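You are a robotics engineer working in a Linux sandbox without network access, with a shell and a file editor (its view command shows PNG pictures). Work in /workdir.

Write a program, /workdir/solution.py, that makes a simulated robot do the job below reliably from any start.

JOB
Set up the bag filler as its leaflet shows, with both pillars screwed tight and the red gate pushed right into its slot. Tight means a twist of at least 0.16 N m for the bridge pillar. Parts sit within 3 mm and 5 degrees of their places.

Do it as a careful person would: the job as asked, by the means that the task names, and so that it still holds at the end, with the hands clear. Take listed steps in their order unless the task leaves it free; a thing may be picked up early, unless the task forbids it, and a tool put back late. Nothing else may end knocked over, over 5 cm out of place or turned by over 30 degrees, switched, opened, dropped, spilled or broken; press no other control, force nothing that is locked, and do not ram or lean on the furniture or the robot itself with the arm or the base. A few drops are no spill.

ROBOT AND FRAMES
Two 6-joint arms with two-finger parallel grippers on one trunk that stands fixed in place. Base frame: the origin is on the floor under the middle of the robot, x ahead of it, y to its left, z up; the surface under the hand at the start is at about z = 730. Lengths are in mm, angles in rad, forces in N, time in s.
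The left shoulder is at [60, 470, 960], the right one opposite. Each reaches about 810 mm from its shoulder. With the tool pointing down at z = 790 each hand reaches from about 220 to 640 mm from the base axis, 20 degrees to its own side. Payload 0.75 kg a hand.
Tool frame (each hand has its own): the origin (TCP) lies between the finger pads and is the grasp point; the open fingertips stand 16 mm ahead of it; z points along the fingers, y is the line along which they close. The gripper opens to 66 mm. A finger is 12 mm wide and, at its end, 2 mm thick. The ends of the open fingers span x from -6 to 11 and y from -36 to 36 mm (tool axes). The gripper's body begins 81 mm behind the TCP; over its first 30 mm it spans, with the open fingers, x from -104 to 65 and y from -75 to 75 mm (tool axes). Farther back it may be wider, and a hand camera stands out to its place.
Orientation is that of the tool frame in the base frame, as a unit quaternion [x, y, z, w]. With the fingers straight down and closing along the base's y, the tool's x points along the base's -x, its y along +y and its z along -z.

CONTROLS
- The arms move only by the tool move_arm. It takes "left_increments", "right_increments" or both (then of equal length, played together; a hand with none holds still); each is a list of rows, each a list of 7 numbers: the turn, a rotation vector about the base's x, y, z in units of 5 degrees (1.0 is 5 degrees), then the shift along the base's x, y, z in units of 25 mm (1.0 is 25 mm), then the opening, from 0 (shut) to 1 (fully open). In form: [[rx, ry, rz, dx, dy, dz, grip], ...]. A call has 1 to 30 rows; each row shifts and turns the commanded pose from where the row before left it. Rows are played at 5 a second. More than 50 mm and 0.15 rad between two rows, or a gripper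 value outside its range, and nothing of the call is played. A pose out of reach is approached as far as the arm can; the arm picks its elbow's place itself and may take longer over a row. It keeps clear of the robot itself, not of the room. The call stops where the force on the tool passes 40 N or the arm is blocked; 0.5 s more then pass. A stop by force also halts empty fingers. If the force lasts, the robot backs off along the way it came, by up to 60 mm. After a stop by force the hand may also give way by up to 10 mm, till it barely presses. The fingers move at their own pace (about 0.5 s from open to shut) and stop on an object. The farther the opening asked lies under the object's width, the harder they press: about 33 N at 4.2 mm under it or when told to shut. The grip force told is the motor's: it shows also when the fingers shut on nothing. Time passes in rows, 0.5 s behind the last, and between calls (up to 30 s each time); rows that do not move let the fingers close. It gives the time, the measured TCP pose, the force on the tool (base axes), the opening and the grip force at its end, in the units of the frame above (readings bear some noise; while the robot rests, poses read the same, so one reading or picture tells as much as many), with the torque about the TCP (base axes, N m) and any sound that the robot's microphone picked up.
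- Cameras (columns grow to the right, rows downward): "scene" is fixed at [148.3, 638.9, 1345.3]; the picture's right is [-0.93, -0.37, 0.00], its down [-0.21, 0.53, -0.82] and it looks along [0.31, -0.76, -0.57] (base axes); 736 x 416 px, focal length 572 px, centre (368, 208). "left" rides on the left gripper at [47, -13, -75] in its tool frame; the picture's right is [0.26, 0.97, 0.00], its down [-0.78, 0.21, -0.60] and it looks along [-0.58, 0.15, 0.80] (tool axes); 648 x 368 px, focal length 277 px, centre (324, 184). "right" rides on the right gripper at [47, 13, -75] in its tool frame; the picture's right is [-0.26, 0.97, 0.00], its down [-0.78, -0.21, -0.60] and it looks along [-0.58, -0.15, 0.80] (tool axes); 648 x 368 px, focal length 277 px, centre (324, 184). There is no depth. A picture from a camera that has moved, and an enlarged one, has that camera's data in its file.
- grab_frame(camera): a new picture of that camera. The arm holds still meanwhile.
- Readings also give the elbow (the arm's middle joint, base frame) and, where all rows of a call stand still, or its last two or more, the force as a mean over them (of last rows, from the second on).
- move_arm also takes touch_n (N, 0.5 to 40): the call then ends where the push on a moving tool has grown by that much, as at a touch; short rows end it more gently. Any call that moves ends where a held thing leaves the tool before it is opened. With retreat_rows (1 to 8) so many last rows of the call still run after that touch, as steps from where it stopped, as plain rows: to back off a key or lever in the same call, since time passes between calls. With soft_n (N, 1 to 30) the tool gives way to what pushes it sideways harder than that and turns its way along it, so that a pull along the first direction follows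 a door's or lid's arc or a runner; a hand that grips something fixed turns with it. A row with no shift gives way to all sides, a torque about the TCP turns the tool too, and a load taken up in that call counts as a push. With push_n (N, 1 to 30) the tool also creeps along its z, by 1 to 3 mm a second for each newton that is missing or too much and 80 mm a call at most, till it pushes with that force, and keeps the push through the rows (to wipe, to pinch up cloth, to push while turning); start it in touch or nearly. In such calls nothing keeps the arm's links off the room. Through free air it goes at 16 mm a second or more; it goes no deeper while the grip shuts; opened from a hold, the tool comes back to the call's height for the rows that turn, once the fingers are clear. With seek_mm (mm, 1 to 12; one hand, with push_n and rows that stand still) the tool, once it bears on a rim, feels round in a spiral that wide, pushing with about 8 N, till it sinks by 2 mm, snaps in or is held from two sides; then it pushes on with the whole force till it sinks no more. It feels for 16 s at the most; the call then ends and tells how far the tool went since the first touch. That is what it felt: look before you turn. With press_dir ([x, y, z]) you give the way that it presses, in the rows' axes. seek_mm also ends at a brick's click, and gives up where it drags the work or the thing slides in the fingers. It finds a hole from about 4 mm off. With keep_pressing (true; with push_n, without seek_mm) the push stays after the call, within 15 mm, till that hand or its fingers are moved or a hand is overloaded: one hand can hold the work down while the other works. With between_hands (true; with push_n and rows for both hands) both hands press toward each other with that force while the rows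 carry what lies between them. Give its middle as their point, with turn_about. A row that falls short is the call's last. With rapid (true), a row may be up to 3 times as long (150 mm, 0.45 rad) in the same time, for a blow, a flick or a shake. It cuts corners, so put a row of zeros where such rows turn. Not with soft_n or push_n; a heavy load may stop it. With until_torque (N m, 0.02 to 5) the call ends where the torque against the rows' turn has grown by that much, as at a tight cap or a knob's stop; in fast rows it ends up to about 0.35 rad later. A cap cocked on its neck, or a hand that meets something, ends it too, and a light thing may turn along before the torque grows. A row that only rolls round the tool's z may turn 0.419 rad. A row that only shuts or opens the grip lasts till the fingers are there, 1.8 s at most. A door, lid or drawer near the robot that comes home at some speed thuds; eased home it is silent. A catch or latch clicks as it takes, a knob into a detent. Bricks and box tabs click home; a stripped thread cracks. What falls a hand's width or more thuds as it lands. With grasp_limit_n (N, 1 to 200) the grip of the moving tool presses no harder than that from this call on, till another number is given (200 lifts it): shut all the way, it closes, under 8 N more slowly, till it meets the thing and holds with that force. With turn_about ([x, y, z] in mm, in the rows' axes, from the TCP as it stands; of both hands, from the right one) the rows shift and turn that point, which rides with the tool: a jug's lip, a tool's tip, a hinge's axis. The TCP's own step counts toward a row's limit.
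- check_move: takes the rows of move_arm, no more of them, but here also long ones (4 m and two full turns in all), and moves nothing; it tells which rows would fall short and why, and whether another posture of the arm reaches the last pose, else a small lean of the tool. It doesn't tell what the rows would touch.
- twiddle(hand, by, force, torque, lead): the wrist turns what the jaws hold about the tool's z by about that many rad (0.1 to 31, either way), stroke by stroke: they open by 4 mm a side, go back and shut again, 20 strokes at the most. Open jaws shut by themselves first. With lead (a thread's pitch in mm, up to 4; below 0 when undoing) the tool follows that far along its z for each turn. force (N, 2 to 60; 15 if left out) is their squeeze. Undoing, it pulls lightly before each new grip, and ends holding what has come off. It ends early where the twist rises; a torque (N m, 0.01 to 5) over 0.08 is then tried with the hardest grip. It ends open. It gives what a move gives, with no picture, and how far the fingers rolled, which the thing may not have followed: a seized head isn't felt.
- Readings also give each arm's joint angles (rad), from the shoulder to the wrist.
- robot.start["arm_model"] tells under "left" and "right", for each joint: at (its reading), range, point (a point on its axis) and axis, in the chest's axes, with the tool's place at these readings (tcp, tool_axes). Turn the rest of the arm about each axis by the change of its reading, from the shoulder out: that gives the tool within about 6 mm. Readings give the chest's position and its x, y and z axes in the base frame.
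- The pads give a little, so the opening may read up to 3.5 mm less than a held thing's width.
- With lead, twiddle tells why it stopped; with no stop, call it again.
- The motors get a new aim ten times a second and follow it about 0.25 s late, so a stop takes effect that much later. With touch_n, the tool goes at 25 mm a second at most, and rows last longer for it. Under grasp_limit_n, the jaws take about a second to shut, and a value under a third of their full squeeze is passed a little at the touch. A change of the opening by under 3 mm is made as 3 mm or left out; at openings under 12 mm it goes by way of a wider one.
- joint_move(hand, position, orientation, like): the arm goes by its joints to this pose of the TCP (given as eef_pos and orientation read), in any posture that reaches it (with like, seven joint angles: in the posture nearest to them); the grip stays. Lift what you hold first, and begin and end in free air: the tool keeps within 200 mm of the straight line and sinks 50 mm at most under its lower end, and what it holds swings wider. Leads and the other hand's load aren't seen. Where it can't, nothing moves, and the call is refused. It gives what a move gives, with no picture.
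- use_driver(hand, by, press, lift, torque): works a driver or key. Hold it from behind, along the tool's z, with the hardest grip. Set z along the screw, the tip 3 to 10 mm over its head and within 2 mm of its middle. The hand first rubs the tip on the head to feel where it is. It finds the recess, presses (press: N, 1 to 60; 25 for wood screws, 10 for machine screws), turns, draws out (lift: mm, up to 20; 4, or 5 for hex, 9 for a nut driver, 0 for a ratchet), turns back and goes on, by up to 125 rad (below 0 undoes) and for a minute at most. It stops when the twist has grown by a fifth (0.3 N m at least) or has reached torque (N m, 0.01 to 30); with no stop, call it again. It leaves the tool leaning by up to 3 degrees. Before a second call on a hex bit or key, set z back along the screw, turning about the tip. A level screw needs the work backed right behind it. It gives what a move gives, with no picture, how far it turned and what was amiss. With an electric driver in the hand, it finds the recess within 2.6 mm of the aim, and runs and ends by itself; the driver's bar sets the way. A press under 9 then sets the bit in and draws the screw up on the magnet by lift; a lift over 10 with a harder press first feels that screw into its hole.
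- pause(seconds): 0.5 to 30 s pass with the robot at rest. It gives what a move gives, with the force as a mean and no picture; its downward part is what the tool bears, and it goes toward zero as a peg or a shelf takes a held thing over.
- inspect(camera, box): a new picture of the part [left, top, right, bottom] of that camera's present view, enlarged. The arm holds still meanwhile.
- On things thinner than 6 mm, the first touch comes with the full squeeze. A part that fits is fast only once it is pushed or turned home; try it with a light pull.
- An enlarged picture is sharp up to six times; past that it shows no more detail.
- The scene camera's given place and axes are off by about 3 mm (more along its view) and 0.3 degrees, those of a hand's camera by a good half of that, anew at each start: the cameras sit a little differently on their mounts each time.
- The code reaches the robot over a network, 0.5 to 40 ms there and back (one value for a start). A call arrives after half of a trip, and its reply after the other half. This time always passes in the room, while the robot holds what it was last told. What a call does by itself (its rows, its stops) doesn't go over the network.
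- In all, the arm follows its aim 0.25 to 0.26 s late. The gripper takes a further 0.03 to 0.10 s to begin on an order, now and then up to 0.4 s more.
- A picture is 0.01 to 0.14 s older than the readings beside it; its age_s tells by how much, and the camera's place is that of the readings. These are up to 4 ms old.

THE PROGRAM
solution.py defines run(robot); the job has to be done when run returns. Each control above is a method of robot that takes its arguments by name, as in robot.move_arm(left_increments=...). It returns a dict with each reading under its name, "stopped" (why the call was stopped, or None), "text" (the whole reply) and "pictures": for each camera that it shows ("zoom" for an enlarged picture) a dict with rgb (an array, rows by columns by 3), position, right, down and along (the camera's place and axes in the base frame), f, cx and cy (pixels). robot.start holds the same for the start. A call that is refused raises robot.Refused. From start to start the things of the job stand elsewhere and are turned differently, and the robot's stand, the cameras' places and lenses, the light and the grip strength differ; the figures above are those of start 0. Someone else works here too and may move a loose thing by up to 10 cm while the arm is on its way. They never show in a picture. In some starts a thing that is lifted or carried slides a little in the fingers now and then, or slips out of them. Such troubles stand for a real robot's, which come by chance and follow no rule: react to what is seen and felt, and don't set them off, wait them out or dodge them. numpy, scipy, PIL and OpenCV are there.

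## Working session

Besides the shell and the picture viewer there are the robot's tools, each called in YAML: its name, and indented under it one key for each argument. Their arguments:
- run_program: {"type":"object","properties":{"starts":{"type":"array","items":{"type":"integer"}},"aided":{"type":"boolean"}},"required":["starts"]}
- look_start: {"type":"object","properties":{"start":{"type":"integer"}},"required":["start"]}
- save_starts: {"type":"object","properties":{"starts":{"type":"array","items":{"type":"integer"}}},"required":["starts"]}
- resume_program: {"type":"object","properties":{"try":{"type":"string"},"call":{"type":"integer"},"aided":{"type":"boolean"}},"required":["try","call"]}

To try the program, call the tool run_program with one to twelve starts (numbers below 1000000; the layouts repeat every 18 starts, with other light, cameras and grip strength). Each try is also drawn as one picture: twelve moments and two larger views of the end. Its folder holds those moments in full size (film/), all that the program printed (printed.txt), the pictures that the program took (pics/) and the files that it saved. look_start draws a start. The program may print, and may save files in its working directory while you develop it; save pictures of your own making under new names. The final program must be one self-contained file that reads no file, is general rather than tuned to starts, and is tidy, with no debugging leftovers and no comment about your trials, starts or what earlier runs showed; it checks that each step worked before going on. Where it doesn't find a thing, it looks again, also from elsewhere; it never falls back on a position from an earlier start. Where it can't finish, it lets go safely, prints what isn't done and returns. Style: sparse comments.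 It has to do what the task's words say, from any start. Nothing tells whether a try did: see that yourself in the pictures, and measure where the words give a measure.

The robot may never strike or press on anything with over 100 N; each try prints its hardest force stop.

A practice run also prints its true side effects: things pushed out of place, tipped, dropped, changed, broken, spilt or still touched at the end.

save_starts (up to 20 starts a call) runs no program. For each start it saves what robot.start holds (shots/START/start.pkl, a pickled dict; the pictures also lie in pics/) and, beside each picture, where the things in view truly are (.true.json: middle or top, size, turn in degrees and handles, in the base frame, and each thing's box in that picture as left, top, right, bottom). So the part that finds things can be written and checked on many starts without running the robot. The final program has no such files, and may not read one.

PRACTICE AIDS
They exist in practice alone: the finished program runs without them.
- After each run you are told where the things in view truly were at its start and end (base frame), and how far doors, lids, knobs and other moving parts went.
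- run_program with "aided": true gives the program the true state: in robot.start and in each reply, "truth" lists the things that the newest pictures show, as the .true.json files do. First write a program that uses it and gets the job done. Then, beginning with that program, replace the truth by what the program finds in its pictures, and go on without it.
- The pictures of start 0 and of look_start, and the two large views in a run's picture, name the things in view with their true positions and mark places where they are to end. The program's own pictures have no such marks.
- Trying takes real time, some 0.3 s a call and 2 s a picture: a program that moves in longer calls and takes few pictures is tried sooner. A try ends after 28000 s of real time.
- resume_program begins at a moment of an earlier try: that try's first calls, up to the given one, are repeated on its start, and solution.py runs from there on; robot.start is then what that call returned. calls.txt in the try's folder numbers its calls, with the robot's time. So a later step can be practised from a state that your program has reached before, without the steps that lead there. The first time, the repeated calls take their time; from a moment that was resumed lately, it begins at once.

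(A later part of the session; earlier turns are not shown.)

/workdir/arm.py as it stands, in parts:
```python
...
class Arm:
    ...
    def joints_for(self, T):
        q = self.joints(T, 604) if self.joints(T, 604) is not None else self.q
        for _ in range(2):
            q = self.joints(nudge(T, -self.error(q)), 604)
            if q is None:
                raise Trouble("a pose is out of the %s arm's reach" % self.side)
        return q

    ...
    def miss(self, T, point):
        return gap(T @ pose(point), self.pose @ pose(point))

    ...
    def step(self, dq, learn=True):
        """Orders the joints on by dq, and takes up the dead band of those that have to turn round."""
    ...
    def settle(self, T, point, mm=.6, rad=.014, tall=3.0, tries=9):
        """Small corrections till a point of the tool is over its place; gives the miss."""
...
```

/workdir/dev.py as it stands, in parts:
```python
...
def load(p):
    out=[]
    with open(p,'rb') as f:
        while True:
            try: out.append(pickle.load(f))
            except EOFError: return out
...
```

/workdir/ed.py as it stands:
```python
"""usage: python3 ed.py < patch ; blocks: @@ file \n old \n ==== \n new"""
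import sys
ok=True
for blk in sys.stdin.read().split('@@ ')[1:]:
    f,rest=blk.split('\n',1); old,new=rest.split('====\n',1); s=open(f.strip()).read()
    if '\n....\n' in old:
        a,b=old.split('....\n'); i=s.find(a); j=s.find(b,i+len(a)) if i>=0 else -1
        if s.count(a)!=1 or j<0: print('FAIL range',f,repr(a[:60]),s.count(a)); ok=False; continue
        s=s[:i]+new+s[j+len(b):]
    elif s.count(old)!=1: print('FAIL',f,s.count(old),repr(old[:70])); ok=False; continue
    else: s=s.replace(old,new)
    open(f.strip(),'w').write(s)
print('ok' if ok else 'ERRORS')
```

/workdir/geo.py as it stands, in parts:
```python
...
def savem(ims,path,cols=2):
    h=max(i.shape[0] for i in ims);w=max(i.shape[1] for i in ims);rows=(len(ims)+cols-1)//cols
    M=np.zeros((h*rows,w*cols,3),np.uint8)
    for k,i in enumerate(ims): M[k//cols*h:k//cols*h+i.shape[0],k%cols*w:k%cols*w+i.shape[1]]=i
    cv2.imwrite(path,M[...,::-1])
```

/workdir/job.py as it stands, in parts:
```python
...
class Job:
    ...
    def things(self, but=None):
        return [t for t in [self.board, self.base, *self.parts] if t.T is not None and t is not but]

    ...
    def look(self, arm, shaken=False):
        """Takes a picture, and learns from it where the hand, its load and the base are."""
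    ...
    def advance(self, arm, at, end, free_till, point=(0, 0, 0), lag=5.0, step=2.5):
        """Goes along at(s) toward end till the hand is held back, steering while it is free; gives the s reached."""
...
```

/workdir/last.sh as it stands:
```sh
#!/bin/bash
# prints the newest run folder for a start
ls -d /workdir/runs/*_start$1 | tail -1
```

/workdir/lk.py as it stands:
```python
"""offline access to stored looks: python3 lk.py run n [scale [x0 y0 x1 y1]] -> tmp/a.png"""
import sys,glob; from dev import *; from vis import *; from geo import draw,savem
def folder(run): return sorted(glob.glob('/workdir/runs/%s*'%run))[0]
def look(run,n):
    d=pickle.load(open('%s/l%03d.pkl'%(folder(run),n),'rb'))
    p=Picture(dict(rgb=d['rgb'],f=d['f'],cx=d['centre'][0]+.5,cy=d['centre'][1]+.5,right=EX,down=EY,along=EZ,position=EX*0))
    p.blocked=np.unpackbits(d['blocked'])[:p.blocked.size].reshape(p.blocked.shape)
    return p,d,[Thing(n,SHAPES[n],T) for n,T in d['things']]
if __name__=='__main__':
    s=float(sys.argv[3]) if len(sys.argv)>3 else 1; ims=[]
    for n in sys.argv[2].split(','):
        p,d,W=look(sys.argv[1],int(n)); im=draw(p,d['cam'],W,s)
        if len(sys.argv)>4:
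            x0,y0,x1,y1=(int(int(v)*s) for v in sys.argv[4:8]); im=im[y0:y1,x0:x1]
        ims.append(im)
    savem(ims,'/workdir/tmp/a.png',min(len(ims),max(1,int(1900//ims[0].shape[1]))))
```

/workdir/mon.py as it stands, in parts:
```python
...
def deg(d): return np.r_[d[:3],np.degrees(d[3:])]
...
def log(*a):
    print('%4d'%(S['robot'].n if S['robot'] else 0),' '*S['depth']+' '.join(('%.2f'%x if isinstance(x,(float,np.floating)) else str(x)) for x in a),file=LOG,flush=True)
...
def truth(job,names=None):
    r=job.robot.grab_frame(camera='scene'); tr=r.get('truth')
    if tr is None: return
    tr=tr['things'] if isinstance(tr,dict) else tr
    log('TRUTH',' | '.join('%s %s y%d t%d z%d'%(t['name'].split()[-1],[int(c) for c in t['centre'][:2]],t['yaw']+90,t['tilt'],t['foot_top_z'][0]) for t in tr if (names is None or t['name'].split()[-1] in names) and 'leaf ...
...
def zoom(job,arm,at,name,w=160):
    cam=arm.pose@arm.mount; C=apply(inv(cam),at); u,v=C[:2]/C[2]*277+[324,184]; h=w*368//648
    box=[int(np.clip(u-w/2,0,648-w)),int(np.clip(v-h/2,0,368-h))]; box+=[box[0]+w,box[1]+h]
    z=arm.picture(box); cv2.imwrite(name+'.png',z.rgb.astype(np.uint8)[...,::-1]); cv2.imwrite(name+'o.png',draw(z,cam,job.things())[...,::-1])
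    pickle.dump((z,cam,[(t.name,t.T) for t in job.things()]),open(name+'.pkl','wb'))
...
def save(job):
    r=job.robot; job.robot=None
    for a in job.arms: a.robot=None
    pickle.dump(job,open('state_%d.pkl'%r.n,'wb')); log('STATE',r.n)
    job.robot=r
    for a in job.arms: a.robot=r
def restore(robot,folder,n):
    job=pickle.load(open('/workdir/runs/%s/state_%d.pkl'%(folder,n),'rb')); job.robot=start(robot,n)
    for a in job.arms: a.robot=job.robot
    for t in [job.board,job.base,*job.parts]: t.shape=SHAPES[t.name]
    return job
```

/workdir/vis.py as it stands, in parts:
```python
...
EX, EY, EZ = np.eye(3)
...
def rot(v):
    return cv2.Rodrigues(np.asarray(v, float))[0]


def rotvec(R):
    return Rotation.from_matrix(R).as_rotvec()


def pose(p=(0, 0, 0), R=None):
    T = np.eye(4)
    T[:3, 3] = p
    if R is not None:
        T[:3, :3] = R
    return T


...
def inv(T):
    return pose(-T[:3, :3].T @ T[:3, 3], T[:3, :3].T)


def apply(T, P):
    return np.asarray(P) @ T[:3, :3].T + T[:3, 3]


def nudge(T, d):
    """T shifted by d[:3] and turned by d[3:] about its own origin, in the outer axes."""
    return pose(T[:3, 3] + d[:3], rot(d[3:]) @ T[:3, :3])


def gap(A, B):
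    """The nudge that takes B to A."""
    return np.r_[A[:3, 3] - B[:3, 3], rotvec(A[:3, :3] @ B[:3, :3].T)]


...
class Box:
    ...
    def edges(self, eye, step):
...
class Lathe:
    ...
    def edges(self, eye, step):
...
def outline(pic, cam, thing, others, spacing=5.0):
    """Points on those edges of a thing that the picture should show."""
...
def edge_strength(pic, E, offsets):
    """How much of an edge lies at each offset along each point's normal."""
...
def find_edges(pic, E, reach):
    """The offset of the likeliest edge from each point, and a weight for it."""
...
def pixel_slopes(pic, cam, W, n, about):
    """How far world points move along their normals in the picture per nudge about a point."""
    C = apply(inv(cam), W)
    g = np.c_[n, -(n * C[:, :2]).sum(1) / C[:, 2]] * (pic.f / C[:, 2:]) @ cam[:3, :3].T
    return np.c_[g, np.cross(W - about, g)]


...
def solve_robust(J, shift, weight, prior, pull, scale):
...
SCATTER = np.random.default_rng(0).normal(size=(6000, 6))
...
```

resume_program:
  try: "016_start3"
  call: 629
  aided: true

```text
start 3: the program ran to its end; ended at 822 s after 24 calls; force stops 0; side effects: filler gate is still touched; picture: runs/025_start3/film.png
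truly, at the start (base frame, mm): catch cup middle [370.0, 153.0, 758.0], turned -90.0 degrees; hopper bridge middle [320.0, 0.0, 760.0], turned -90.0 degrees; slide gate middle [356.0, 228.0, 763.0], turned -90.0 degrees; button hopper middle [490.0, -190.0, 782.0], turned -90.0 degrees; hopper cover middle [350.0, -190.0, 754.0], turned -90.0 degrees; bridge pillar middle [500.0, 215.0, 788.0], turned -90.0 degrees; bridge pillar middle [500.0, 155.0, 788.0], turned -90.0 degrees; filler board middle [400.0, 0.0, 744.0], turned -90.0 degrees; filler base middle [460.0, 0.0, 753.0], turned -90.0 degrees; bag filler leaflet middle [696.0, 85.0, 863.0], turned -85.0 degrees
truly, at the end (base frame, mm): catch cup middle [460.0, 1.0, 774.0], turned -111.0 degrees; hopper bridge middle [455.0, 0.0, 840.0], turned -90.0 degrees; slide gate middle [396.0, 0.0, 858.0], turned -90.0 degrees; button hopper middle [491.0, -190.0, 782.0], turned -90.0 degrees; hopper cover middle [351.0, -190.0, 754.0], turned -90.0 degrees; bridge pillar middle [461.0, 69.0, 805.0], turned -109.0 degrees; bridge pillar middle [460.0, -67.0, 805.0], turned -128.0 degrees; filler board middle [401.0, 0.0, 744.0], turned -90.0 degrees; filler base middle [460.0, 1.0, 753.0], turned -90.0 degrees; bag filler leaflet middle [696.0, 85.0, 863.0], turned -85.0 degrees
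```

```bash
cd /workdir && D=$(./last.sh 3); echo $D; cat $D/mon.txt; python3 -c "
import cv2,numpy as np,glob
from geo import savem
savem([cv2.imread(f)[...,::-1] for f in ['$D/z0.png','$D/z1.png',sorted(glob.glob('$D/o*.jpg'))[-1],'$D/z1o.png']],'tmp/a.png',2)"
```

```text
/workdir/runs/025_start3
 629 PICK gate left t6 w24 az0>0 to [399.  -2. 842.] cost 0.6
 632   look 1 l [311.8 223.3 887.2] surp [-0.29  0.25  0.22 -0.04  0.01  0.02] base [-0.05  0.02  0.02] cam 0.85/118 base 0.62/39
 632  watch gate [354.82 224.85 751.58] moved [ 0.19 -0.08 -0.06  0.   -0.    0.02] gate 0.86/63
 633  grip 42 41.50 0.00 shift [ 0.36 -0.01 -0.63  0.01 -0.01 -0.02]
 635   look 2 l [323.7 223.3 824.4] surp [-0.12  0.08  0.17  0.01 -0.03  0.  ] base [0. 0. 0.] cam 0.99/138 base 0.00/0
 635  watch gate [355.07 225.09 750.64] moved [ 0.25  0.23 -0.94  0.    0.   -0.05] gate 0.89/104
 636  settle 1 [ 0.5  -1.13 -2.71 -0.32 -0.43  0.08]
 638   look 3 l [324.  224.2 776.3] surp [ 0.11  0.16  0.19  0.01  0.06 -0.03] base [0. 0. 0.] cam 0.96/122 base 0.00/0
 638  watch gate [355.19 225.22 750.35] moved [ 0.12  0.13 -0.29  0.    0.    0.07] gate 0.86/130
 642  settle 4 [ 0.68 -0.29  1.02  0.01 -0.   -0.53]
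 643  grip 0 22.90 32.50 shift [ 0.19 -0.51 -0.38 -0.11 -0.02 -0.33]
 645  look 4 l [322.9 223.6 808.6] surp [ 0.04 -0.01  0.11  0.    0.01 -0.05] base [0. 0. 0.] gate 0.82/49 cam 0.97/94 base 0.00/0 hold [-0.43 -0.04  0.28  0.1   0.21  0.57]
 645 STATE 645
 648 look 5 l [349.1  -2.  888.1] surp [-0.23 -0.18 -0.12  0.01  0.05 -0.03] base [ 0.01  0.01 -0.  ] gate 0.79/49 gate 0.80/48 cam 0.65/218 base 0.81/43 hold [-0.47 -0.04  0.57  0.05 -0.41  0.42]
 650 look 6 l [349.   -2.5 867.8] surp [-0.08 -0.07 -0.05 -0.01  0.01 -0.01] base [0.05 0.04 0.01] gate 0.87/52 cam 0.92/187 base 1.00/31 hold [-0.62  0.03  0.56 -0.14 -0.09  0.53]
 652 look 7 l [360.8  -2.9 868.9] surp [ 0.01  0.15 -0.07 -0.01 -0.01  0.01] base [-0.1  -0.14 -0.02] gate 0.87/52 cam 0.88/206 base 0.79/46 hold [-0.51  0.02  0.61 -0.08 -0.32  0.45]
 653 STATE 653
```

View /workdir/tmp/a.png

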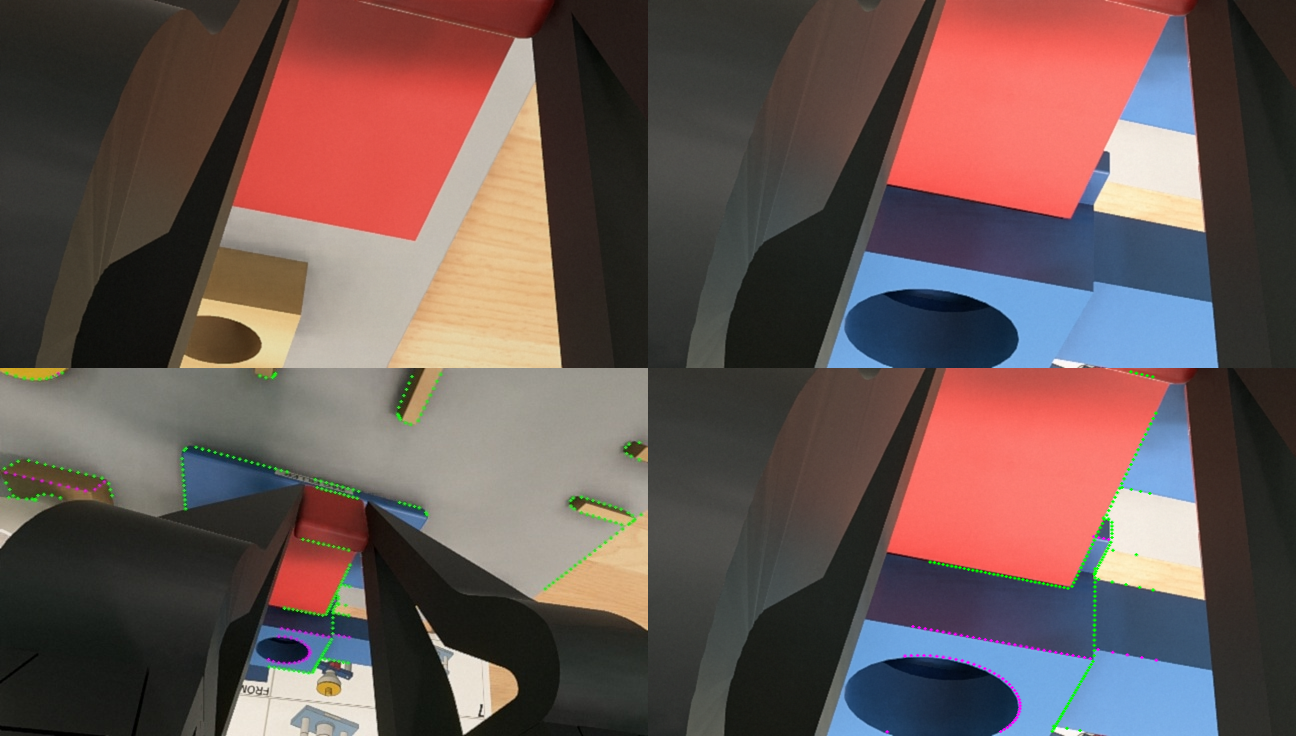

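```bash
cd /workdir && python3 ed.py <<'EOF'
@@ vis.py
def hunt(views, thing, others, spread, about, span=45):
....
    return good.mean(), good.sum()
====
def shift_group(group, about, d):
    T = group[0].T @ pose(about)
    for thing in group:
        thing.T = nudge(T, d) @ inv(T) @ thing.T


def outlines(views, group, others, about, spacing):
    for pic, cam in views:
        for thing in group:
            E = outline(pic, cam, thing, others, spacing)
            if len(E["uv"]):
                yield pic, E, pixel_slopes(pic, cam, apply(thing.T, E["P"]), E["n"], apply(group[0].T, about))


def hunt(views, group, others, spread, about, span=45):
    """Tries many nudges at once and keeps the one that puts most of the outline on edges."""
    rows = [(J, edge_strength(pic, E, np.arange(-span, span + .1, .5))) for pic, E, J in outlines(views, group, others, about, 5)]
    if not rows:
        return
    J, S = (np.concatenate(x)[::sum(len(r[0]) for r in rows) // 300 + 1] for x in zip(*rows))
    S = np.pad(S * S / (S * S + 100), ((0, 0), (1, 1))).astype(np.float32)
    moves = np.vstack([np.zeros(6), SCATTER * spread])
    for blur, shrink in ((4, .3), (2, .1), (1, 0)):
        k = np.clip(np.rint(2 * (J @ moves.T + span) + 1).astype(int), 0, S.shape[1] - 1)
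        score = np.take_along_axis(cv2.GaussianBlur(S, (17, 1), blur), k, 1).mean(0)
        best = moves[np.argsort(score * (.004 * ((moves / spread) ** 2).sum(1) - 1))[:25]]
        moves = np.vstack([best, (best[:, None] + SCATTER[:150] * spread * shrink).reshape(-1, 6)])
    shift_group(group, about, best[0])


def fit_thing(views, thing, others, spread, about=(0, 0, 0), riders=()):
    """Moves a thing, with its riders, onto its edges in (picture, camera pose) views; gives the share and count found."""
    spread, group, guess = np.array(spread, float), [thing, *riders], thing.T @ pose(about)
    hunt(views, group, others, spread, about)
    if spread.max() > 3:
        hunt(views, group, others, spread / 3, about)
    for reach in (4, 2.5, 2):
        rows = [(J, *find_edges(pic, E, reach)) for pic, E, J in outlines(views, group, others, about, 4)]
        if sum(len(r[0]) for r in rows) < 6:
            return 0.0, 0
        J, shift, weight = (np.concatenate(x) for x in zip(*rows))
        x, _ = solve_robust(J, shift, weight * .3, np.diag(spread ** -2), gap(guess, thing.T @ pose(about)), reach / 3)
        shift_group(group, about, x)
    good = (np.abs(shift - J @ x) < 1.2) & (weight > .2)
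    return good.mean(), good.sum()
@@ job.py
        share, count = fit_thing([view], self.base, self.things(), (mm, mm, 1e-3, 1e-6, 1e-6, mm / 100))
====
        riders = [part for part in self.mounted if part not in self.pillars]
        share, count = fit_thing([view], self.base, self.things(), (mm, mm, 1e-3, 1e-6, 1e-6, mm / 100), riders=riders)
EOF
cat > solution.py <<'EOF'
import sys; sys.path.insert(0,'/workdir')
from mon import *
NOSE=np.array([36.4,0,0])
def run(robot):
    job=restore(robot,'025_start3',653)
    try:
        g=job.gate; a=job.arms[0]; k=[0]
        def at(depth,side=0,lift=0,yaw=0,dip=0): return job.bridge.T@pose((-23+depth,side*a.sign,21+lift),rot(-EZ*yaw*a.sign)@rot(EY*dip))@pose(-NOSE)@inv(a.hold)
        def see(tag,shaken=True):
            job.look(a,shaken); N=inv(job.bridge.T)@g.T@pose(NOSE); log(tag,'NOSE',N[:3,3]-[-23,0,21],np.degrees(rotvec(N[:3,:3])),'F',a.force)
            zoom(job,a,apply(g.T,NOSE),'z%d'%k[0],160); k[0]+=1
        def lead(A,B,n):
            qs=[a.joints_for(nudge(A,gap(B,A)*i/n)) for i in range(n+1)]
            for q0,q1 in zip(qs,qs[1:]): a.step(q1-q0,learn=False)
        tip=apply(a.hold,NOSE)
        a.go(at(-6,-1.5,12,.09,.05),4); see('high',False); a.settle(at(-6,-1.5,12,.09,.05),tip,1,.012,5)
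        job.advance(a,lambda s:at(-6,-1.5,s,.09,.05),-1.0,1,NOSE,step=2); see('landed')
        lead(a.pose,pose(EZ*a.miss(at(.3,-1.5,0,.09,.03),tip)[2]*-1)@at(.3,-1.5,0,.09,.03),3); see('corner')
        lead(at(.3,-1.5,0,.09,.03),at(.3,.7,0,.09,.03),2); see('side')
        lead(at(.3,.7,0,.09,.03),at(7,0,0,0,.02),4); see('in'); truth(job,('base','gate','bridge')); save(job)
    except: log(traceback.format_exc())
EOF
```

```text
ok
```

resume_program:
  try: "025_start3"
  call: 653
  aided: true

```text
start 3: the program ran to its end; ended at 840 s after 32 calls; force stops 0; side effects: filler gate is still touched; picture: runs/026_start3/film.png
truly, at the start (base frame, mm): catch cup middle [370.0, 153.0, 758.0], turned -90.0 degrees; hopper bridge middle [320.0, 0.0, 760.0], turned -90.0 degrees; slide gate middle [356.0, 228.0, 763.0], turned -90.0 degrees; button hopper middle [490.0, -190.0, 782.0], turned -90.0 degrees; hopper cover middle [350.0, -190.0, 754.0], turned -90.0 degrees; bridge pillar middle [500.0, 215.0, 788.0], turned -90.0 degrees; bridge pillar middle [500.0, 155.0, 788.0], turned -90.0 degrees; filler board middle [400.0, 0.0, 744.0], turned -90.0 degrees; filler base middle [460.0, 0.0, 753.0], turned -90.0 degrees; bag filler leaflet middle [696.0, 85.0, 863.0], turned -85.0 degrees
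truly, at the end (base frame, mm): catch cup middle [460.0, 1.0, 774.0], turned -111.0 degrees; hopper bridge middle [455.0, 0.0, 840.0], turned -90.0 degrees; slide gate middle [410.0, 1.0, 855.0], turned -90.0 degrees; button hopper middle [491.0, -190.0, 782.0], turned -90.0 degrees; hopper cover middle [351.0, -190.0, 754.0], turned -90.0 degrees; bridge pillar middle [461.0, 69.0, 805.0], turned -109.0 degrees; bridge pillar middle [460.0, -67.0, 805.0], turned -128.0 degrees; filler board middle [401.0, 0.0, 744.0], turned -90.0 degrees; filler base middle [460.0, 1.0, 753.0], turned -90.0 degrees; bag filler leaflet middle [696.0, 85.0, 863.0], turned -85.0 degrees
```

```bash
cd /workdir && cat > zs.py <<'EOF'
import cv2,numpy as np,glob,sys,subprocess
from geo import savem
D=sys.argv[1]; fs=[f for p in sys.argv[2:] for f in sorted(glob.glob(D+'/'+p))]
savem([cv2.imread(f)[...,::-1] for f in fs],'/workdir/tmp/a.png',3 if len(fs)>4 else 2)
EOF
D=$(./last.sh 3); echo $D; cat $D/mon.txt; python3 zs.py $D 'z?.png'
```

```text
/workdir/runs/026_start3
 655 look 1 l [361.7   1.2 881. ] surp [-0.02  0.02  0.    0.02 -0.02 -0.  ] base [-0.04 -0.04 -0.  ] gate 0.80/48 gate 0.80/48 cam 0.89/200 base 0.89/139 hold [-0.57 -0.01  0.79 -0.02 -0.4   0.32]
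 655 high NOSE [-4.96 -1.87 12.98] [ 0.13  2.44 -5.01] F [ 1.8 -1.7 -3.6]
 658 settle 2 [-0.35  0.37 -1.78  0.11  0.08 -0.02]
 667 advance 9 to -1.00 reached -1.21 off [ 0.41  0.45 -0.71 -0.93 -0.51 -0.21] F [ 4.3 -8.3  2.1]
 668 look 2 l [361.3   2.2 866.6] surp [-0.02 -0.01  0.01  0.02 -0.01  0.02] base [-0.12 -0.26 -0.05] gate 0.80/48 gate 0.80/48 cam 0.96/71 base 0.89/136 hold [-0.49  0.02  0.57 -0.24 -0.9   0.22]
 668 landed NOSE [-5.2  -1.22 -0.38] [-0.56  1.8  -5.19] F [ 4.3 -8.3  2.1]
 673 look 3 l [367.7   2.  866.7] surp [-0.02  0.    0.    0.01  0.    0.01] base [0.14 0.05 0.02] gate 0.78/47 gate 0.77/46 cam 0.97/71 base 0.90/149 hold [-0.54  0.02  0.62 -0.07 -0.79 -0.05]
 673 corner NOSE [ 1.31 -1.    0.03] [-0.39  1.47 -4.94] F [-8.2 10.6 -0.9]
 677 look 4 l [368.6   4.1 865.8] surp [ 0.   -0.02  0.    0.01 -0.    0.02] base [-0.24  0.04 -0.03] gate 0.76/45 gate 0.78/46 cam 0.96/73 base 0.88/149 hold [-0.58  0.03  0.73 -0.01 -0.7  -0.15]
 677 side NOSE [ 2.44  0.5  -0.79] [-0.66  1.32 -5.26] F [  8.2 -14.2  -0.7]
 683 look 5 l [375.5  -2.  865.6] surp [-0.06 -0.01 -0.03  0.01  0.01 -0.  ] base [0.58 0.19 0.05] gate 0.79/45 gate 0.79/45 cam 0.99/79 base 0.79/154 hold [-1.51  0.17  1.47 -0.73  3.38 -1.45]
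 683 in NOSE [ 9.07  2.69 -5.93] [-0.31  4.77  1.5 ] F [-1.4  2.   1.6]
 685 TRUTH bridge [455, 0] y0 t0 z821 | gate [410, 1] y0 t1 z842 | base [460, 1] y0 t0 z739
 685 STATE 685
```

View /workdir/tmp/a.png

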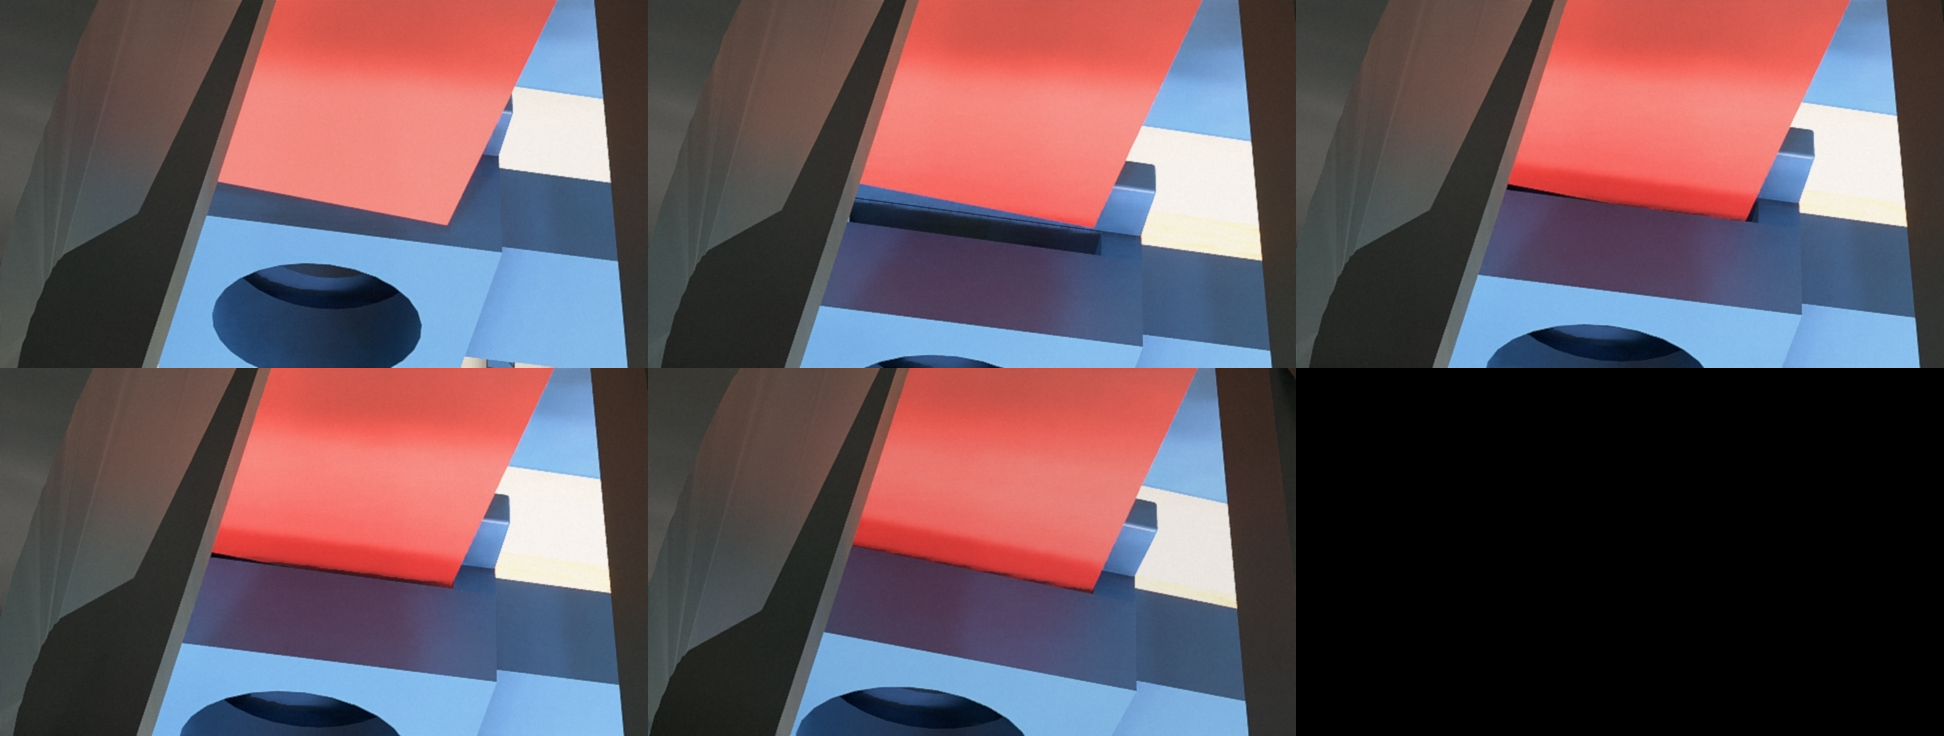

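```bash
cd /workdir && cat > solution.py <<'EOF'
import sys; sys.path.insert(0,'/workdir')
from mon import *
NOSE=np.array([36.4,0,0])
def run(robot):
    job=restore(robot,'026_start3',685)
    try:
        g=job.gate; a=job.arms[0]; k=[0]
        a.hold=pickle.load(open('/workdir/runs/026_start3/l004.pkl','rb'))['hold']; job.see_hold=lambda *a:None
        def at(depth,side=0,lift=0,yaw=0,dip=0): return job.bridge.T@pose((-23+depth,side*a.sign,21+lift),rot(-EZ*yaw*a.sign)@rot(EY*dip))@pose(-NOSE)@inv(a.hold)
        def see(tag,shaken=True):
            job.look(a,shaken); N=inv(job.bridge.T)@g.T@pose(NOSE); log(tag,'NOSE',N[:3,3]-[-23,0,21],np.degrees(rotvec(N[:3,:3])),'F',a.force); truth(job,('base','gate','bridge'))
            k[0]+=1; return N[0,3]+23
        d=see('now')
        for i in range(22):
            m=a.miss(at(d),PAD); m[0]=0
            dq=a.joints_for(at(d+2.5))-a.joints_for(at(d))+.4*(a.joints_for(nudge(a.pose,a.miss(at(d),(0,0,0))*[0,1,1,1,1,1]))-a.q)
            r=a.step(dq,learn=False); d+=2.5
            log(i,'d',d,'miss',deg(a.miss(at(d),PAD)),'F',a.force,r['text'].split('\n')[-1][:0],r.get('sound'))
            if i%3==2 or i>13: see('go')
            if i==10: save(job)
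        zoom(job,a,apply(job.bridge.T,(0,0,25)),'z0',240); save(job)
    except: log(traceback.format_exc())
EOF
```

```text
(no output)
```

resume_program:
  try: "026_start3"
  call: 685
  aided: true

```text
start 3: the program ran to its end; ended at 848 s after 19 calls; force stops 0; side effects: filler gate is still touched; picture: runs/027_start3/film.png
truly, at the start (base frame, mm): catch cup middle [370.0, 153.0, 758.0], turned -90.0 degrees; hopper bridge middle [320.0, 0.0, 760.0], turned -90.0 degrees; slide gate middle [356.0, 228.0, 763.0], turned -90.0 degrees; button hopper middle [490.0, -190.0, 782.0], turned -90.0 degrees; hopper cover middle [350.0, -190.0, 754.0], turned -90.0 degrees; bridge pillar middle [500.0, 215.0, 788.0], turned -90.0 degrees; bridge pillar middle [500.0, 155.0, 788.0], turned -90.0 degrees; filler board middle [400.0, 0.0, 744.0], turned -90.0 degrees; filler base middle [460.0, 0.0, 753.0], turned -90.0 degrees; bag filler leaflet middle [696.0, 85.0, 863.0], turned -85.0 degrees
truly, at the end (base frame, mm): catch cup middle [460.0, 1.0, 774.0], turned -111.0 degrees; hopper bridge middle [456.0, 0.0, 840.0], turned -90.0 degrees; slide gate middle [436.0, 0.0, 855.0], turned -91.0 degrees; button hopper middle [491.0, -190.0, 782.0], turned -90.0 degrees; hopper cover middle [351.0, -190.0, 754.0], turned -90.0 degrees; bridge pillar middle [461.0, 69.0, 805.0], turned -109.0 degrees; bridge pillar middle [460.0, -67.0, 805.0], turned -128.0 degrees; filler board middle [401.0, 0.0, 744.0], turned -90.0 degrees; filler base middle [460.0, 1.0, 753.0], turned -90.0 degrees; bag filler leaflet middle [696.0, 85.0, 863.0], turned -85.0 degrees
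```

```bash
cd /workdir && D=$(./last.sh 3); echo $D; cat $D/mon.txt | cut -c1-190; python3 zs.py $D 'z0.png' 'o013.jpg'
```

```text
/workdir/runs/027_start3
 686 look 1 l [375.5  -2.  865.5] surp [-0.02 -0.02 -0.02  0.    0.    0.01] base [-0.24  0.01 -0.02] cam 0.97/78 base 0.86/157 hold [-0.58  0.03  0.73 -0.01 -0.7  -0.15]
 686 now NOSE [ 9.61  0.79 -0.33] [-0.89  0.69  0.21] F [-1.4  2.   1.6]
 687 TRUTH bridge [455, 0] y0 t0 z821 | gate [410, 1] y0 t1 z842 | base [460, 1] y0 t0 z739
 688 0 d 12.11 miss [ 0.32 -0.25 -0.8   0.43 -0.58 -0.34] F [-6.7 11.7  0.3]  None
 689 1 d 14.61 miss [ 0.07 -0.52 -0.47  0.18 -0.23  0.22] F [-7.7 12.4 -1.8]  None
 690 2 d 17.11 miss [-0.34 -0.44  0.44  0.06 -0.23  0.22] F [-8.4 12.3 -0.1]  None
 691 look 2 l [383.1  -2.5 864.6] surp [ 0.   -0.01  0.01 -0.    0.    0.02] base [-0.65 -0.1  -0.04] cam 0.98/79 base 0.85/159 hold [-0.58  0.03  0.73 -0.01 -0.7  -0.15]
 691 go NOSE [18.12  0.27 -1.06] [-0.07  0.23 -0.15] F [-8.4 12.3 -0.1]
 692 TRUTH bridge [455, 0] y0 t0 z821 | gate [418, 0] y-1 t0 z842 | base [460, 1] y0 t0 z739
 693 3 d 19.61 miss [-0.19 -0.52  0.49 -0.05 -0.23  0.15] F [-8.  12.1 -1. ]  None
 694 4 d 22.11 miss [ 0.47 -0.55  0.2  -0.16 -0.23  0.15] F [-9.1 13.1 -2. ]  None
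 695 5 d 24.61 miss [ 0.93 -0.56  0.51 -0.16 -0.23  0.15] F [-7.1 10.4 -1.3]  None
 696 look 3 l [389.7  -2.5 865.3] surp [-0.03 -0.05  0.01 -0.01  0.   -0.03] base [ 0.  0. -0.] cam 1.00/83 base 0.11/18 hold [-0.58  0.03  0.73 -0.01 -0.7  -0.15]
 696 go NOSE [24.6   0.33 -0.46] [ 0.15  0.23 -0.18] F [-7.1 10.4 -1.3]
 697 TRUTH bridge [456, 0] y0 t0 z821 | gate [424, 0] y-1 t1 z843 | base [460, 1] y0 t0 z739
 698 6 d 27.11 miss [ 0.82 -0.2   0.49 -0.04 -0.23  0.18] F [-8.8 12.4 -1.7]  None
 699 7 d 29.61 miss [ 1.06 -0.91  0.6  -0.04 -0.12  0.3 ] F [-8.7 12.1 -1.3]  None
 700 8 d 32.11 miss [ 0.4  -0.38  0.5   0.19 -0.    0.31] F [-8.6 12.1 -1.7]  None
 701 look 4 l [397.6  -2.6 865.3] surp [ 0.    0.05 -0.01  0.03  0.    0.01] base [ 0.  0. -0.] cam 0.94/82 base 0.30/50 hold [-0.58  0.03  0.73 -0.01 -0.7  -0.15]
 701 go NOSE [32.49  0.03 -0.2 ] [-0.17  0.   -0.3 ] F [-8.6 12.1 -1.7]
 702 TRUTH bridge [456, 0] y0 t0 z821 | gate [432, 0] y-1 t0 z843 | base [460, 1] y0 t0 z739
 703 9 d 34.61 miss [ 0.84 -0.54  0.63 -0.41  0.11  0.28] F [-9.2 13.8 -1.7]  None
 704 10 d 37.11 miss [ 1.48 -0.44  0.73 -0.29  0.22  0.28] F [-10.5  14.1  -2. ]  None
 704 Traceback (most recent call last):
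  File "solution.py", line 20, in run
    if i==10: save(job)
              ~~~~^^^^^
  File "/workdir/mon.py", line 67, in save
    pickle.dump(job,open('state_%d.pkl'%r.n,'wb')); log('STATE',r.n)
    ~~~~~~~~~~~^^^^^^^^^^^^^^^^^^^^^^^^^^^^^^^^^^^
AttributeError: Can't get local object 'run.<locals>.<lambda>'
Traceback (most recent call last):
  File "/workdir/zs.py", line 4, in <module>
    savem([cv2.imread(f)[...,::-1] for f in fs],'/workdir/tmp/a.png',3 if len(fs)>4 else 2)
    ~~~~~^^^^^^^^^^^^^^^^^^^^^^^^^^^^^^^^^^^^^^^^^^^^^^^^^^^^^^^^^^^^^^^^^^^^^^^^^^^^^^^^^^
  File "/workdir/geo.py", line 47, in savem
    h=max(i.shape[0] for i in ims);w=max(i.shape[1] for i in ims);rows=(len(ims)+cols-1)//cols
ValueError: max() iterable argument is empty
```

```bash
cd /workdir && sed -i 's/job.see_hold=lambda \*a:None/Job.see_hold=lambda *a:None/' solution.py && python3 lk.py 027 2,3,4 2 200 60 500 368
```

```text
(no output)
```

View /workdir/tmp/a.png

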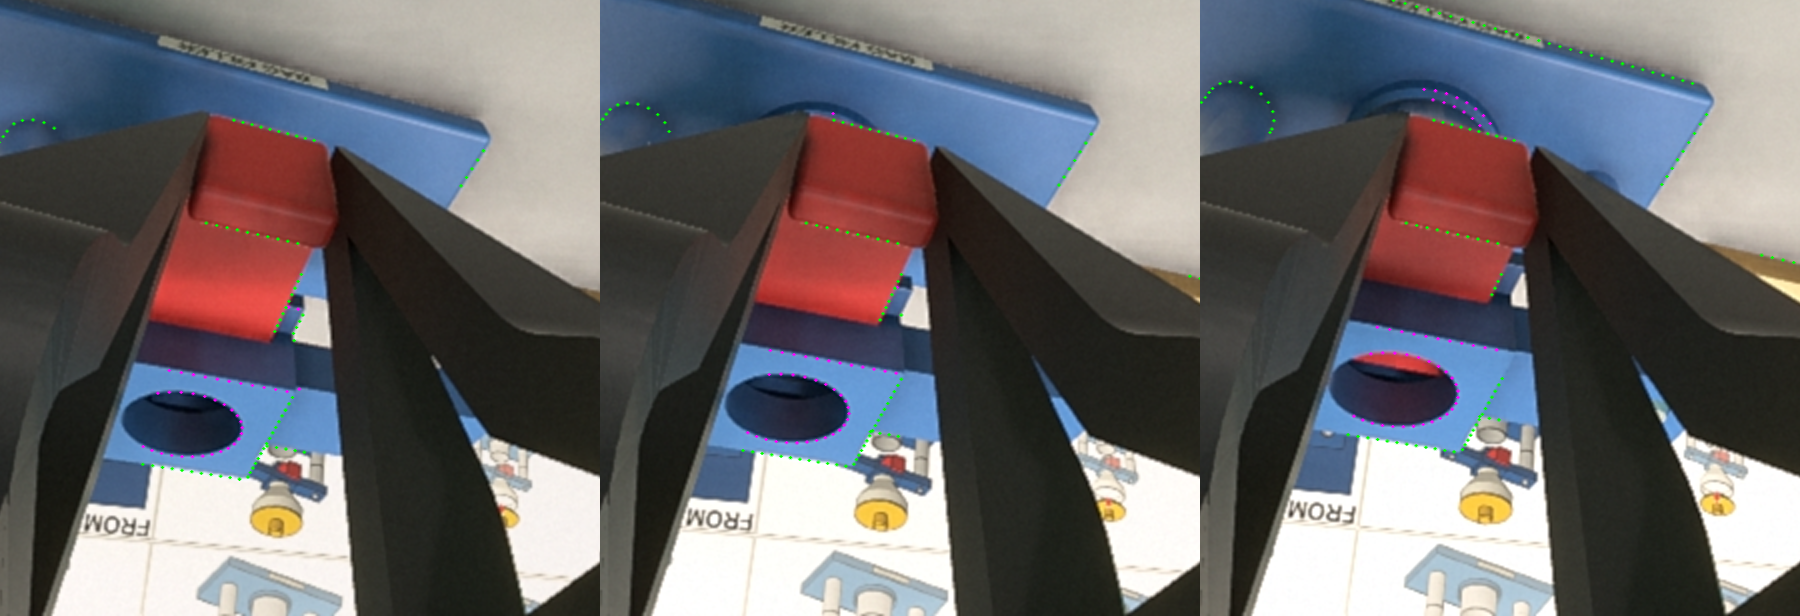

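resume_program:
  try: "026_start3"
  call: 685
  aided: true

```text
start 3: the program ran to its end; ended at 858 s after 49 calls; force stops 0; side effects: filler gate is still touched; picture: runs/028_start3/film.png
truly, at the start (base frame, mm): catch cup middle [370.0, 153.0, 758.0], turned -90.0 degrees; hopper bridge middle [320.0, 0.0, 760.0], turned -90.0 degrees; slide gate middle [356.0, 228.0, 763.0], turned -90.0 degrees; button hopper middle [490.0, -190.0, 782.0], turned -90.0 degrees; hopper cover middle [350.0, -190.0, 754.0], turned -90.0 degrees; bridge pillar middle [500.0, 215.0, 788.0], turned -90.0 degrees; bridge pillar middle [500.0, 155.0, 788.0], turned -90.0 degrees; filler board middle [400.0, 0.0, 744.0], turned -90.0 degrees; filler base middle [460.0, 0.0, 753.0], turned -90.0 degrees; bag filler leaflet middle [696.0, 85.0, 863.0], turned -85.0 degrees
truly, at the end (base frame, mm): catch cup middle [460.0, 1.0, 774.0], turned -111.0 degrees; hopper bridge middle [457.0, 0.0, 840.0], turned -90.0 degrees; slide gate middle [443.0, -1.0, 855.0], turned -89.0 degrees; button hopper middle [491.0, -190.0, 782.0], turned -90.0 degrees; hopper cover middle [351.0, -190.0, 754.0], turned -90.0 degrees; bridge pillar middle [461.0, 68.0, 805.0], turned -109.0 degrees; bridge pillar middle [461.0, -68.0, 805.0], turned -128.0 degrees; filler base middle [461.0, 0.0, 753.0], turned -90.0 degrees; filler board middle [401.0, 0.0, 744.0], turned -90.0 degrees; bag filler leaflet middle [696.0, 85.0, 863.0], turned -85.0 degrees
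```

```bash
cd /workdir && D=$(./last.sh 3); echo $D; cat $D/mon.txt | cut -c1-190 | tail -52
```

```text
/workdir/runs/028_start3
 695 5 d 24.62 miss [ 0.07 -0.31  0.31  0.18 -0.   -0.08] F [-8.2 12.5 -1.2]  None
 696 look 3 l [390.5  -2.8 865.4] surp [ 0.   -0.03 -0.04 -0.03  0.01  0.  ] base [0. 0. 0.] cam 0.97/77 base 0.16/25 hold [-0.58  0.03  0.73 -0.01 -0.7  -0.15]
 696 go NOSE [25.54  0.33 -0.05] [-0.21  0.01  0.08] F [-8.2 12.5 -1.2]
 697 TRUTH bridge [455, 0] y0 t0 z821 | gate [425, 0] y0 t0 z843 | base [460, 1] y0 t0 z739
 698 6 d 27.12 miss [ 0.1   0.15  0.97 -0.13  0.22 -0.09] F [-9.  14.  -1.4]  None
 699 7 d 29.62 miss [-0.25 -0.37  1.08 -0.24  0.22  0.02] F [-9.1 12.9 -1.8]  None
 700 8 d 32.12 miss [-0.72 -0.33  0.46 -0.01 -0.24  0.04] F [-8.8 12.4 -1.7]  None
 701 look 4 l [398.7  -2.8 865.4] surp [ 0.03  0.04  0.03  0.02 -0.01  0.01] base [0. 0. 0.] cam 0.99/86 base 0.26/43 hold [-0.58  0.03  0.73 -0.01 -0.7  -0.15]
 701 go NOSE [33.56  0.36 -0.4 ] [ 0.03  0.23 -0.02] F [-8.8 12.4 -1.7]
 702 TRUTH bridge [455, 0] y0 t0 z821 | gate [434, 0] y0 t1 z843 | base [460, 1] y0 t0 z739
 703 9 d 34.62 miss [ 0.39 -0.59  0.34 -0.03 -0.12  0.02] F [-8.7 11.9 -0.7]  None
 704 10 d 37.12 miss [-0.47 -0.08  0.44  0.09 -0.   -0.08] F [-9.6 13.4 -1.3]  None
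 704 STATE 704
 705 11 d 39.62 miss [ 0.3   0.22  0.23  0.09 -0.12 -0.08] F [-10.2  14.2  -2.3]  None
 706 look 5 l [405.1  -3.3 865.5] surp [ 0.04  0.05 -0.04  0.02 -0.   -0.02] base [0. 0. 0.] cam 0.96/92 base 0.19/29 hold [-0.58  0.03  0.73 -0.01 -0.7  -0.15]
 706 go NOSE [39.88 -0.1  -0.09] [-0.07  0.11  0.06] F [-10.2  14.2  -2.3]
 707 TRUTH bridge [456, 0] y0 t0 z821 | gate [440, 0] y0 t0 z843 | base [460, 1] y0 t0 z739
 708 12 d 42.12 miss [ 1.61 -0.47  0.49 -0.07 -0.11  0.28] F [-10.4  13.   -1.5]  None
 709 13 d 44.62 miss [ 2.98  0.11  0.49 -0.16 -0.22 -0.07] F [-13.   15.5  -1.4]  None
 710 14 d 47.12 miss [ 5.27  0.66  0.38 -0.39 -0.45 -0.18] F [-14.8  18.2   1.1]  None
 711 look 6 l [407.5  -3.9 865.5] surp [-0.04 -0.05  0.02 -0.01  0.    0.  ] base [0. 0. 0.] cam 0.98/95 base 0.15/23 hold [-0.58  0.03  0.73 -0.01 -0.7  -0.15]
 711 go NOSE [42.1  -0.4  -0.58] [0.38 0.45 0.18] F [-14.8  18.2   1.1]
 712 TRUTH bridge [456, 0] y0 t0 z821 | gate [442, -1] y0 t1 z843 | base [461, 1] y0 t0 z739
 713 15 d 49.62 miss [ 7.88  1.18  0.97 -0.5  -0.57  0.04] F [-2.4 -2.   6.1]  None
 714 look 7 l [407.4  -4.4 864.9] surp [ 0.04 -0.    0.01  0.   -0.    0.02] base [0. 0. 0.] cam 0.97/95 base 0.17/26 hold [-0.58  0.03  0.73 -0.01 -0.7  -0.15]
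 714 go NOSE [41.99 -1.1  -1.3 ] [ 0.5   0.56 -0.03] F [-2.4 -2.   6.1]
 715 TRUTH bridge [456, 0] y0 t0 z821 | gate [442, -1] y0 t1 z842 | base [461, 1] y0 t0 z739
 716 16 d 52.12 miss [10.21  1.18  1.06 -0.51 -0.56  0.14] F [-16.   17.3   2.3]  None
 717 look 8 l [407.5  -4.4 864.8] surp [ 0.01  0.01 -0.01  0.   -0.    0.  ] base [0. 0. 0.] cam 0.98/95 base 0.14/22 hold [-0.58  0.03  0.73 -0.01 -0.7  -0.15]
 717 go NOSE [42.11 -1.23 -1.4 ] [ 0.51  0.56 -0.14] F [-16.   17.3   2.3]
 718 TRUTH bridge [456, 0] y0 t0 z821 | gate [442, -1] y0 t1 z842 | base [461, 0] y0 t0 z739
 719 17 d 54.62 miss [12.66  1.25  1.08 -0.52 -0.56  0.25] F [-9.   6.8  5.5]  None
 720 look 9 l [407.6  -4.5 864.8] surp [ 0.03  0.   -0.   -0.   -0.    0.01] base [0. 0. 0.] cam 0.99/96 base 0.15/23 hold [-0.58  0.03  0.73 -0.01 -0.7  -0.15]
 720 go NOSE [42.14 -1.44 -1.41] [ 0.52  0.56 -0.24] F [-9.   6.8  5.5]
 721 TRUTH bridge [456, 0] y0 t0 z821 | gate [442, -1] y0 t1 z842 | base [461, 0] y0 t0 z739
 722 18 d 57.12 miss [14.67  1.55  1.3  -0.41 -0.45  0.47] F [-7.5  1.3 11.7]  None
 723 look 10 l [407.9  -4.8 864.6] surp [-0.04  0.    0.    0.01  0.    0.01] base [0. 0. 0.] cam 0.97/94 base 0.14/22 hold [-0.58  0.03  0.73 -0.01 -0.7  -0.15]
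 723 go NOSE [42.54 -2.05 -1.46] [ 0.42  0.44 -0.47] F [-7.5  1.3 11.7]
 724 TRUTH bridge [456, 0] y0 t0 z821 | gate [442, -1] y0 t1 z842 | base [461, 0] y0 t0 z739
 725 19 d 59.62 miss [17.37  1.52  1.01 -0.55 -0.44  0.69] F [-18.4  20.4  -0.4]  None
 726 look 11 l [407.7  -4.8 864.9] surp [-0.03 -0.01 -0.03  0.   -0.    0.01] base [0. 0. 0.] cam 0.97/94 base 0.14/21 hold [-0.58  0.03  0.73 -0.01 -0.7  -0.15]
 726 go NOSE [42.32 -2.27 -1.19] [ 0.55  0.44 -0.69] F [-18.4  20.4  -0.4]
 727 TRUTH bridge [456, 0] y0 t0 z821 | gate [442, -1] y0 t2 z842 | base [461, 0] y0 t0 z739
 728 20 d 62.12 miss [19.25  1.82  0.95 -0.55 -0.44  0.57] F [-19.9  21.4   0.7]  None
 729 look 12 l [408.3  -5.1 865. ] surp [-0.05  0.03  0.    0.01  0.01 -0.  ] base [0. 0. 0.] cam 0.98/95 base 0.14/21 hold [-0.58  0.03  0.73 -0.01 -0.7  -0.15]
 729 go NOSE [42.87 -2.4  -1.09] [ 0.55  0.45 -0.57] F [-19.9  21.4   0.7]
 730 TRUTH bridge [456, 0] y0 t0 z821 | gate [443, -1] y1 t2 z842 | base [461, 0] y0 t0 z739
 731 21 d 64.62 miss [21.47  2.09  0.85 -0.55 -0.45  0.34] F [-12.3   8.3   5.9]  None
 732 look 13 l [408.5  -5.4 865.1] surp [-0.04  0.   -0.01  0.    0.   -0.  ] base [0. 0. 0.] cam 0.98/96 base 0.15/23 hold [-0.58  0.03  0.73 -0.01 -0.7  -0.15]
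 732 go NOSE [43.13 -2.42 -1.  ] [ 0.54  0.46 -0.35] F [-12.3   8.3   5.9]
 733 TRUTH bridge [457, 0] y0 t0 z821 | gate [443, -1] y1 t2 z842 | base [461, 0] y0 t0 z739
 734 STATE 734
```

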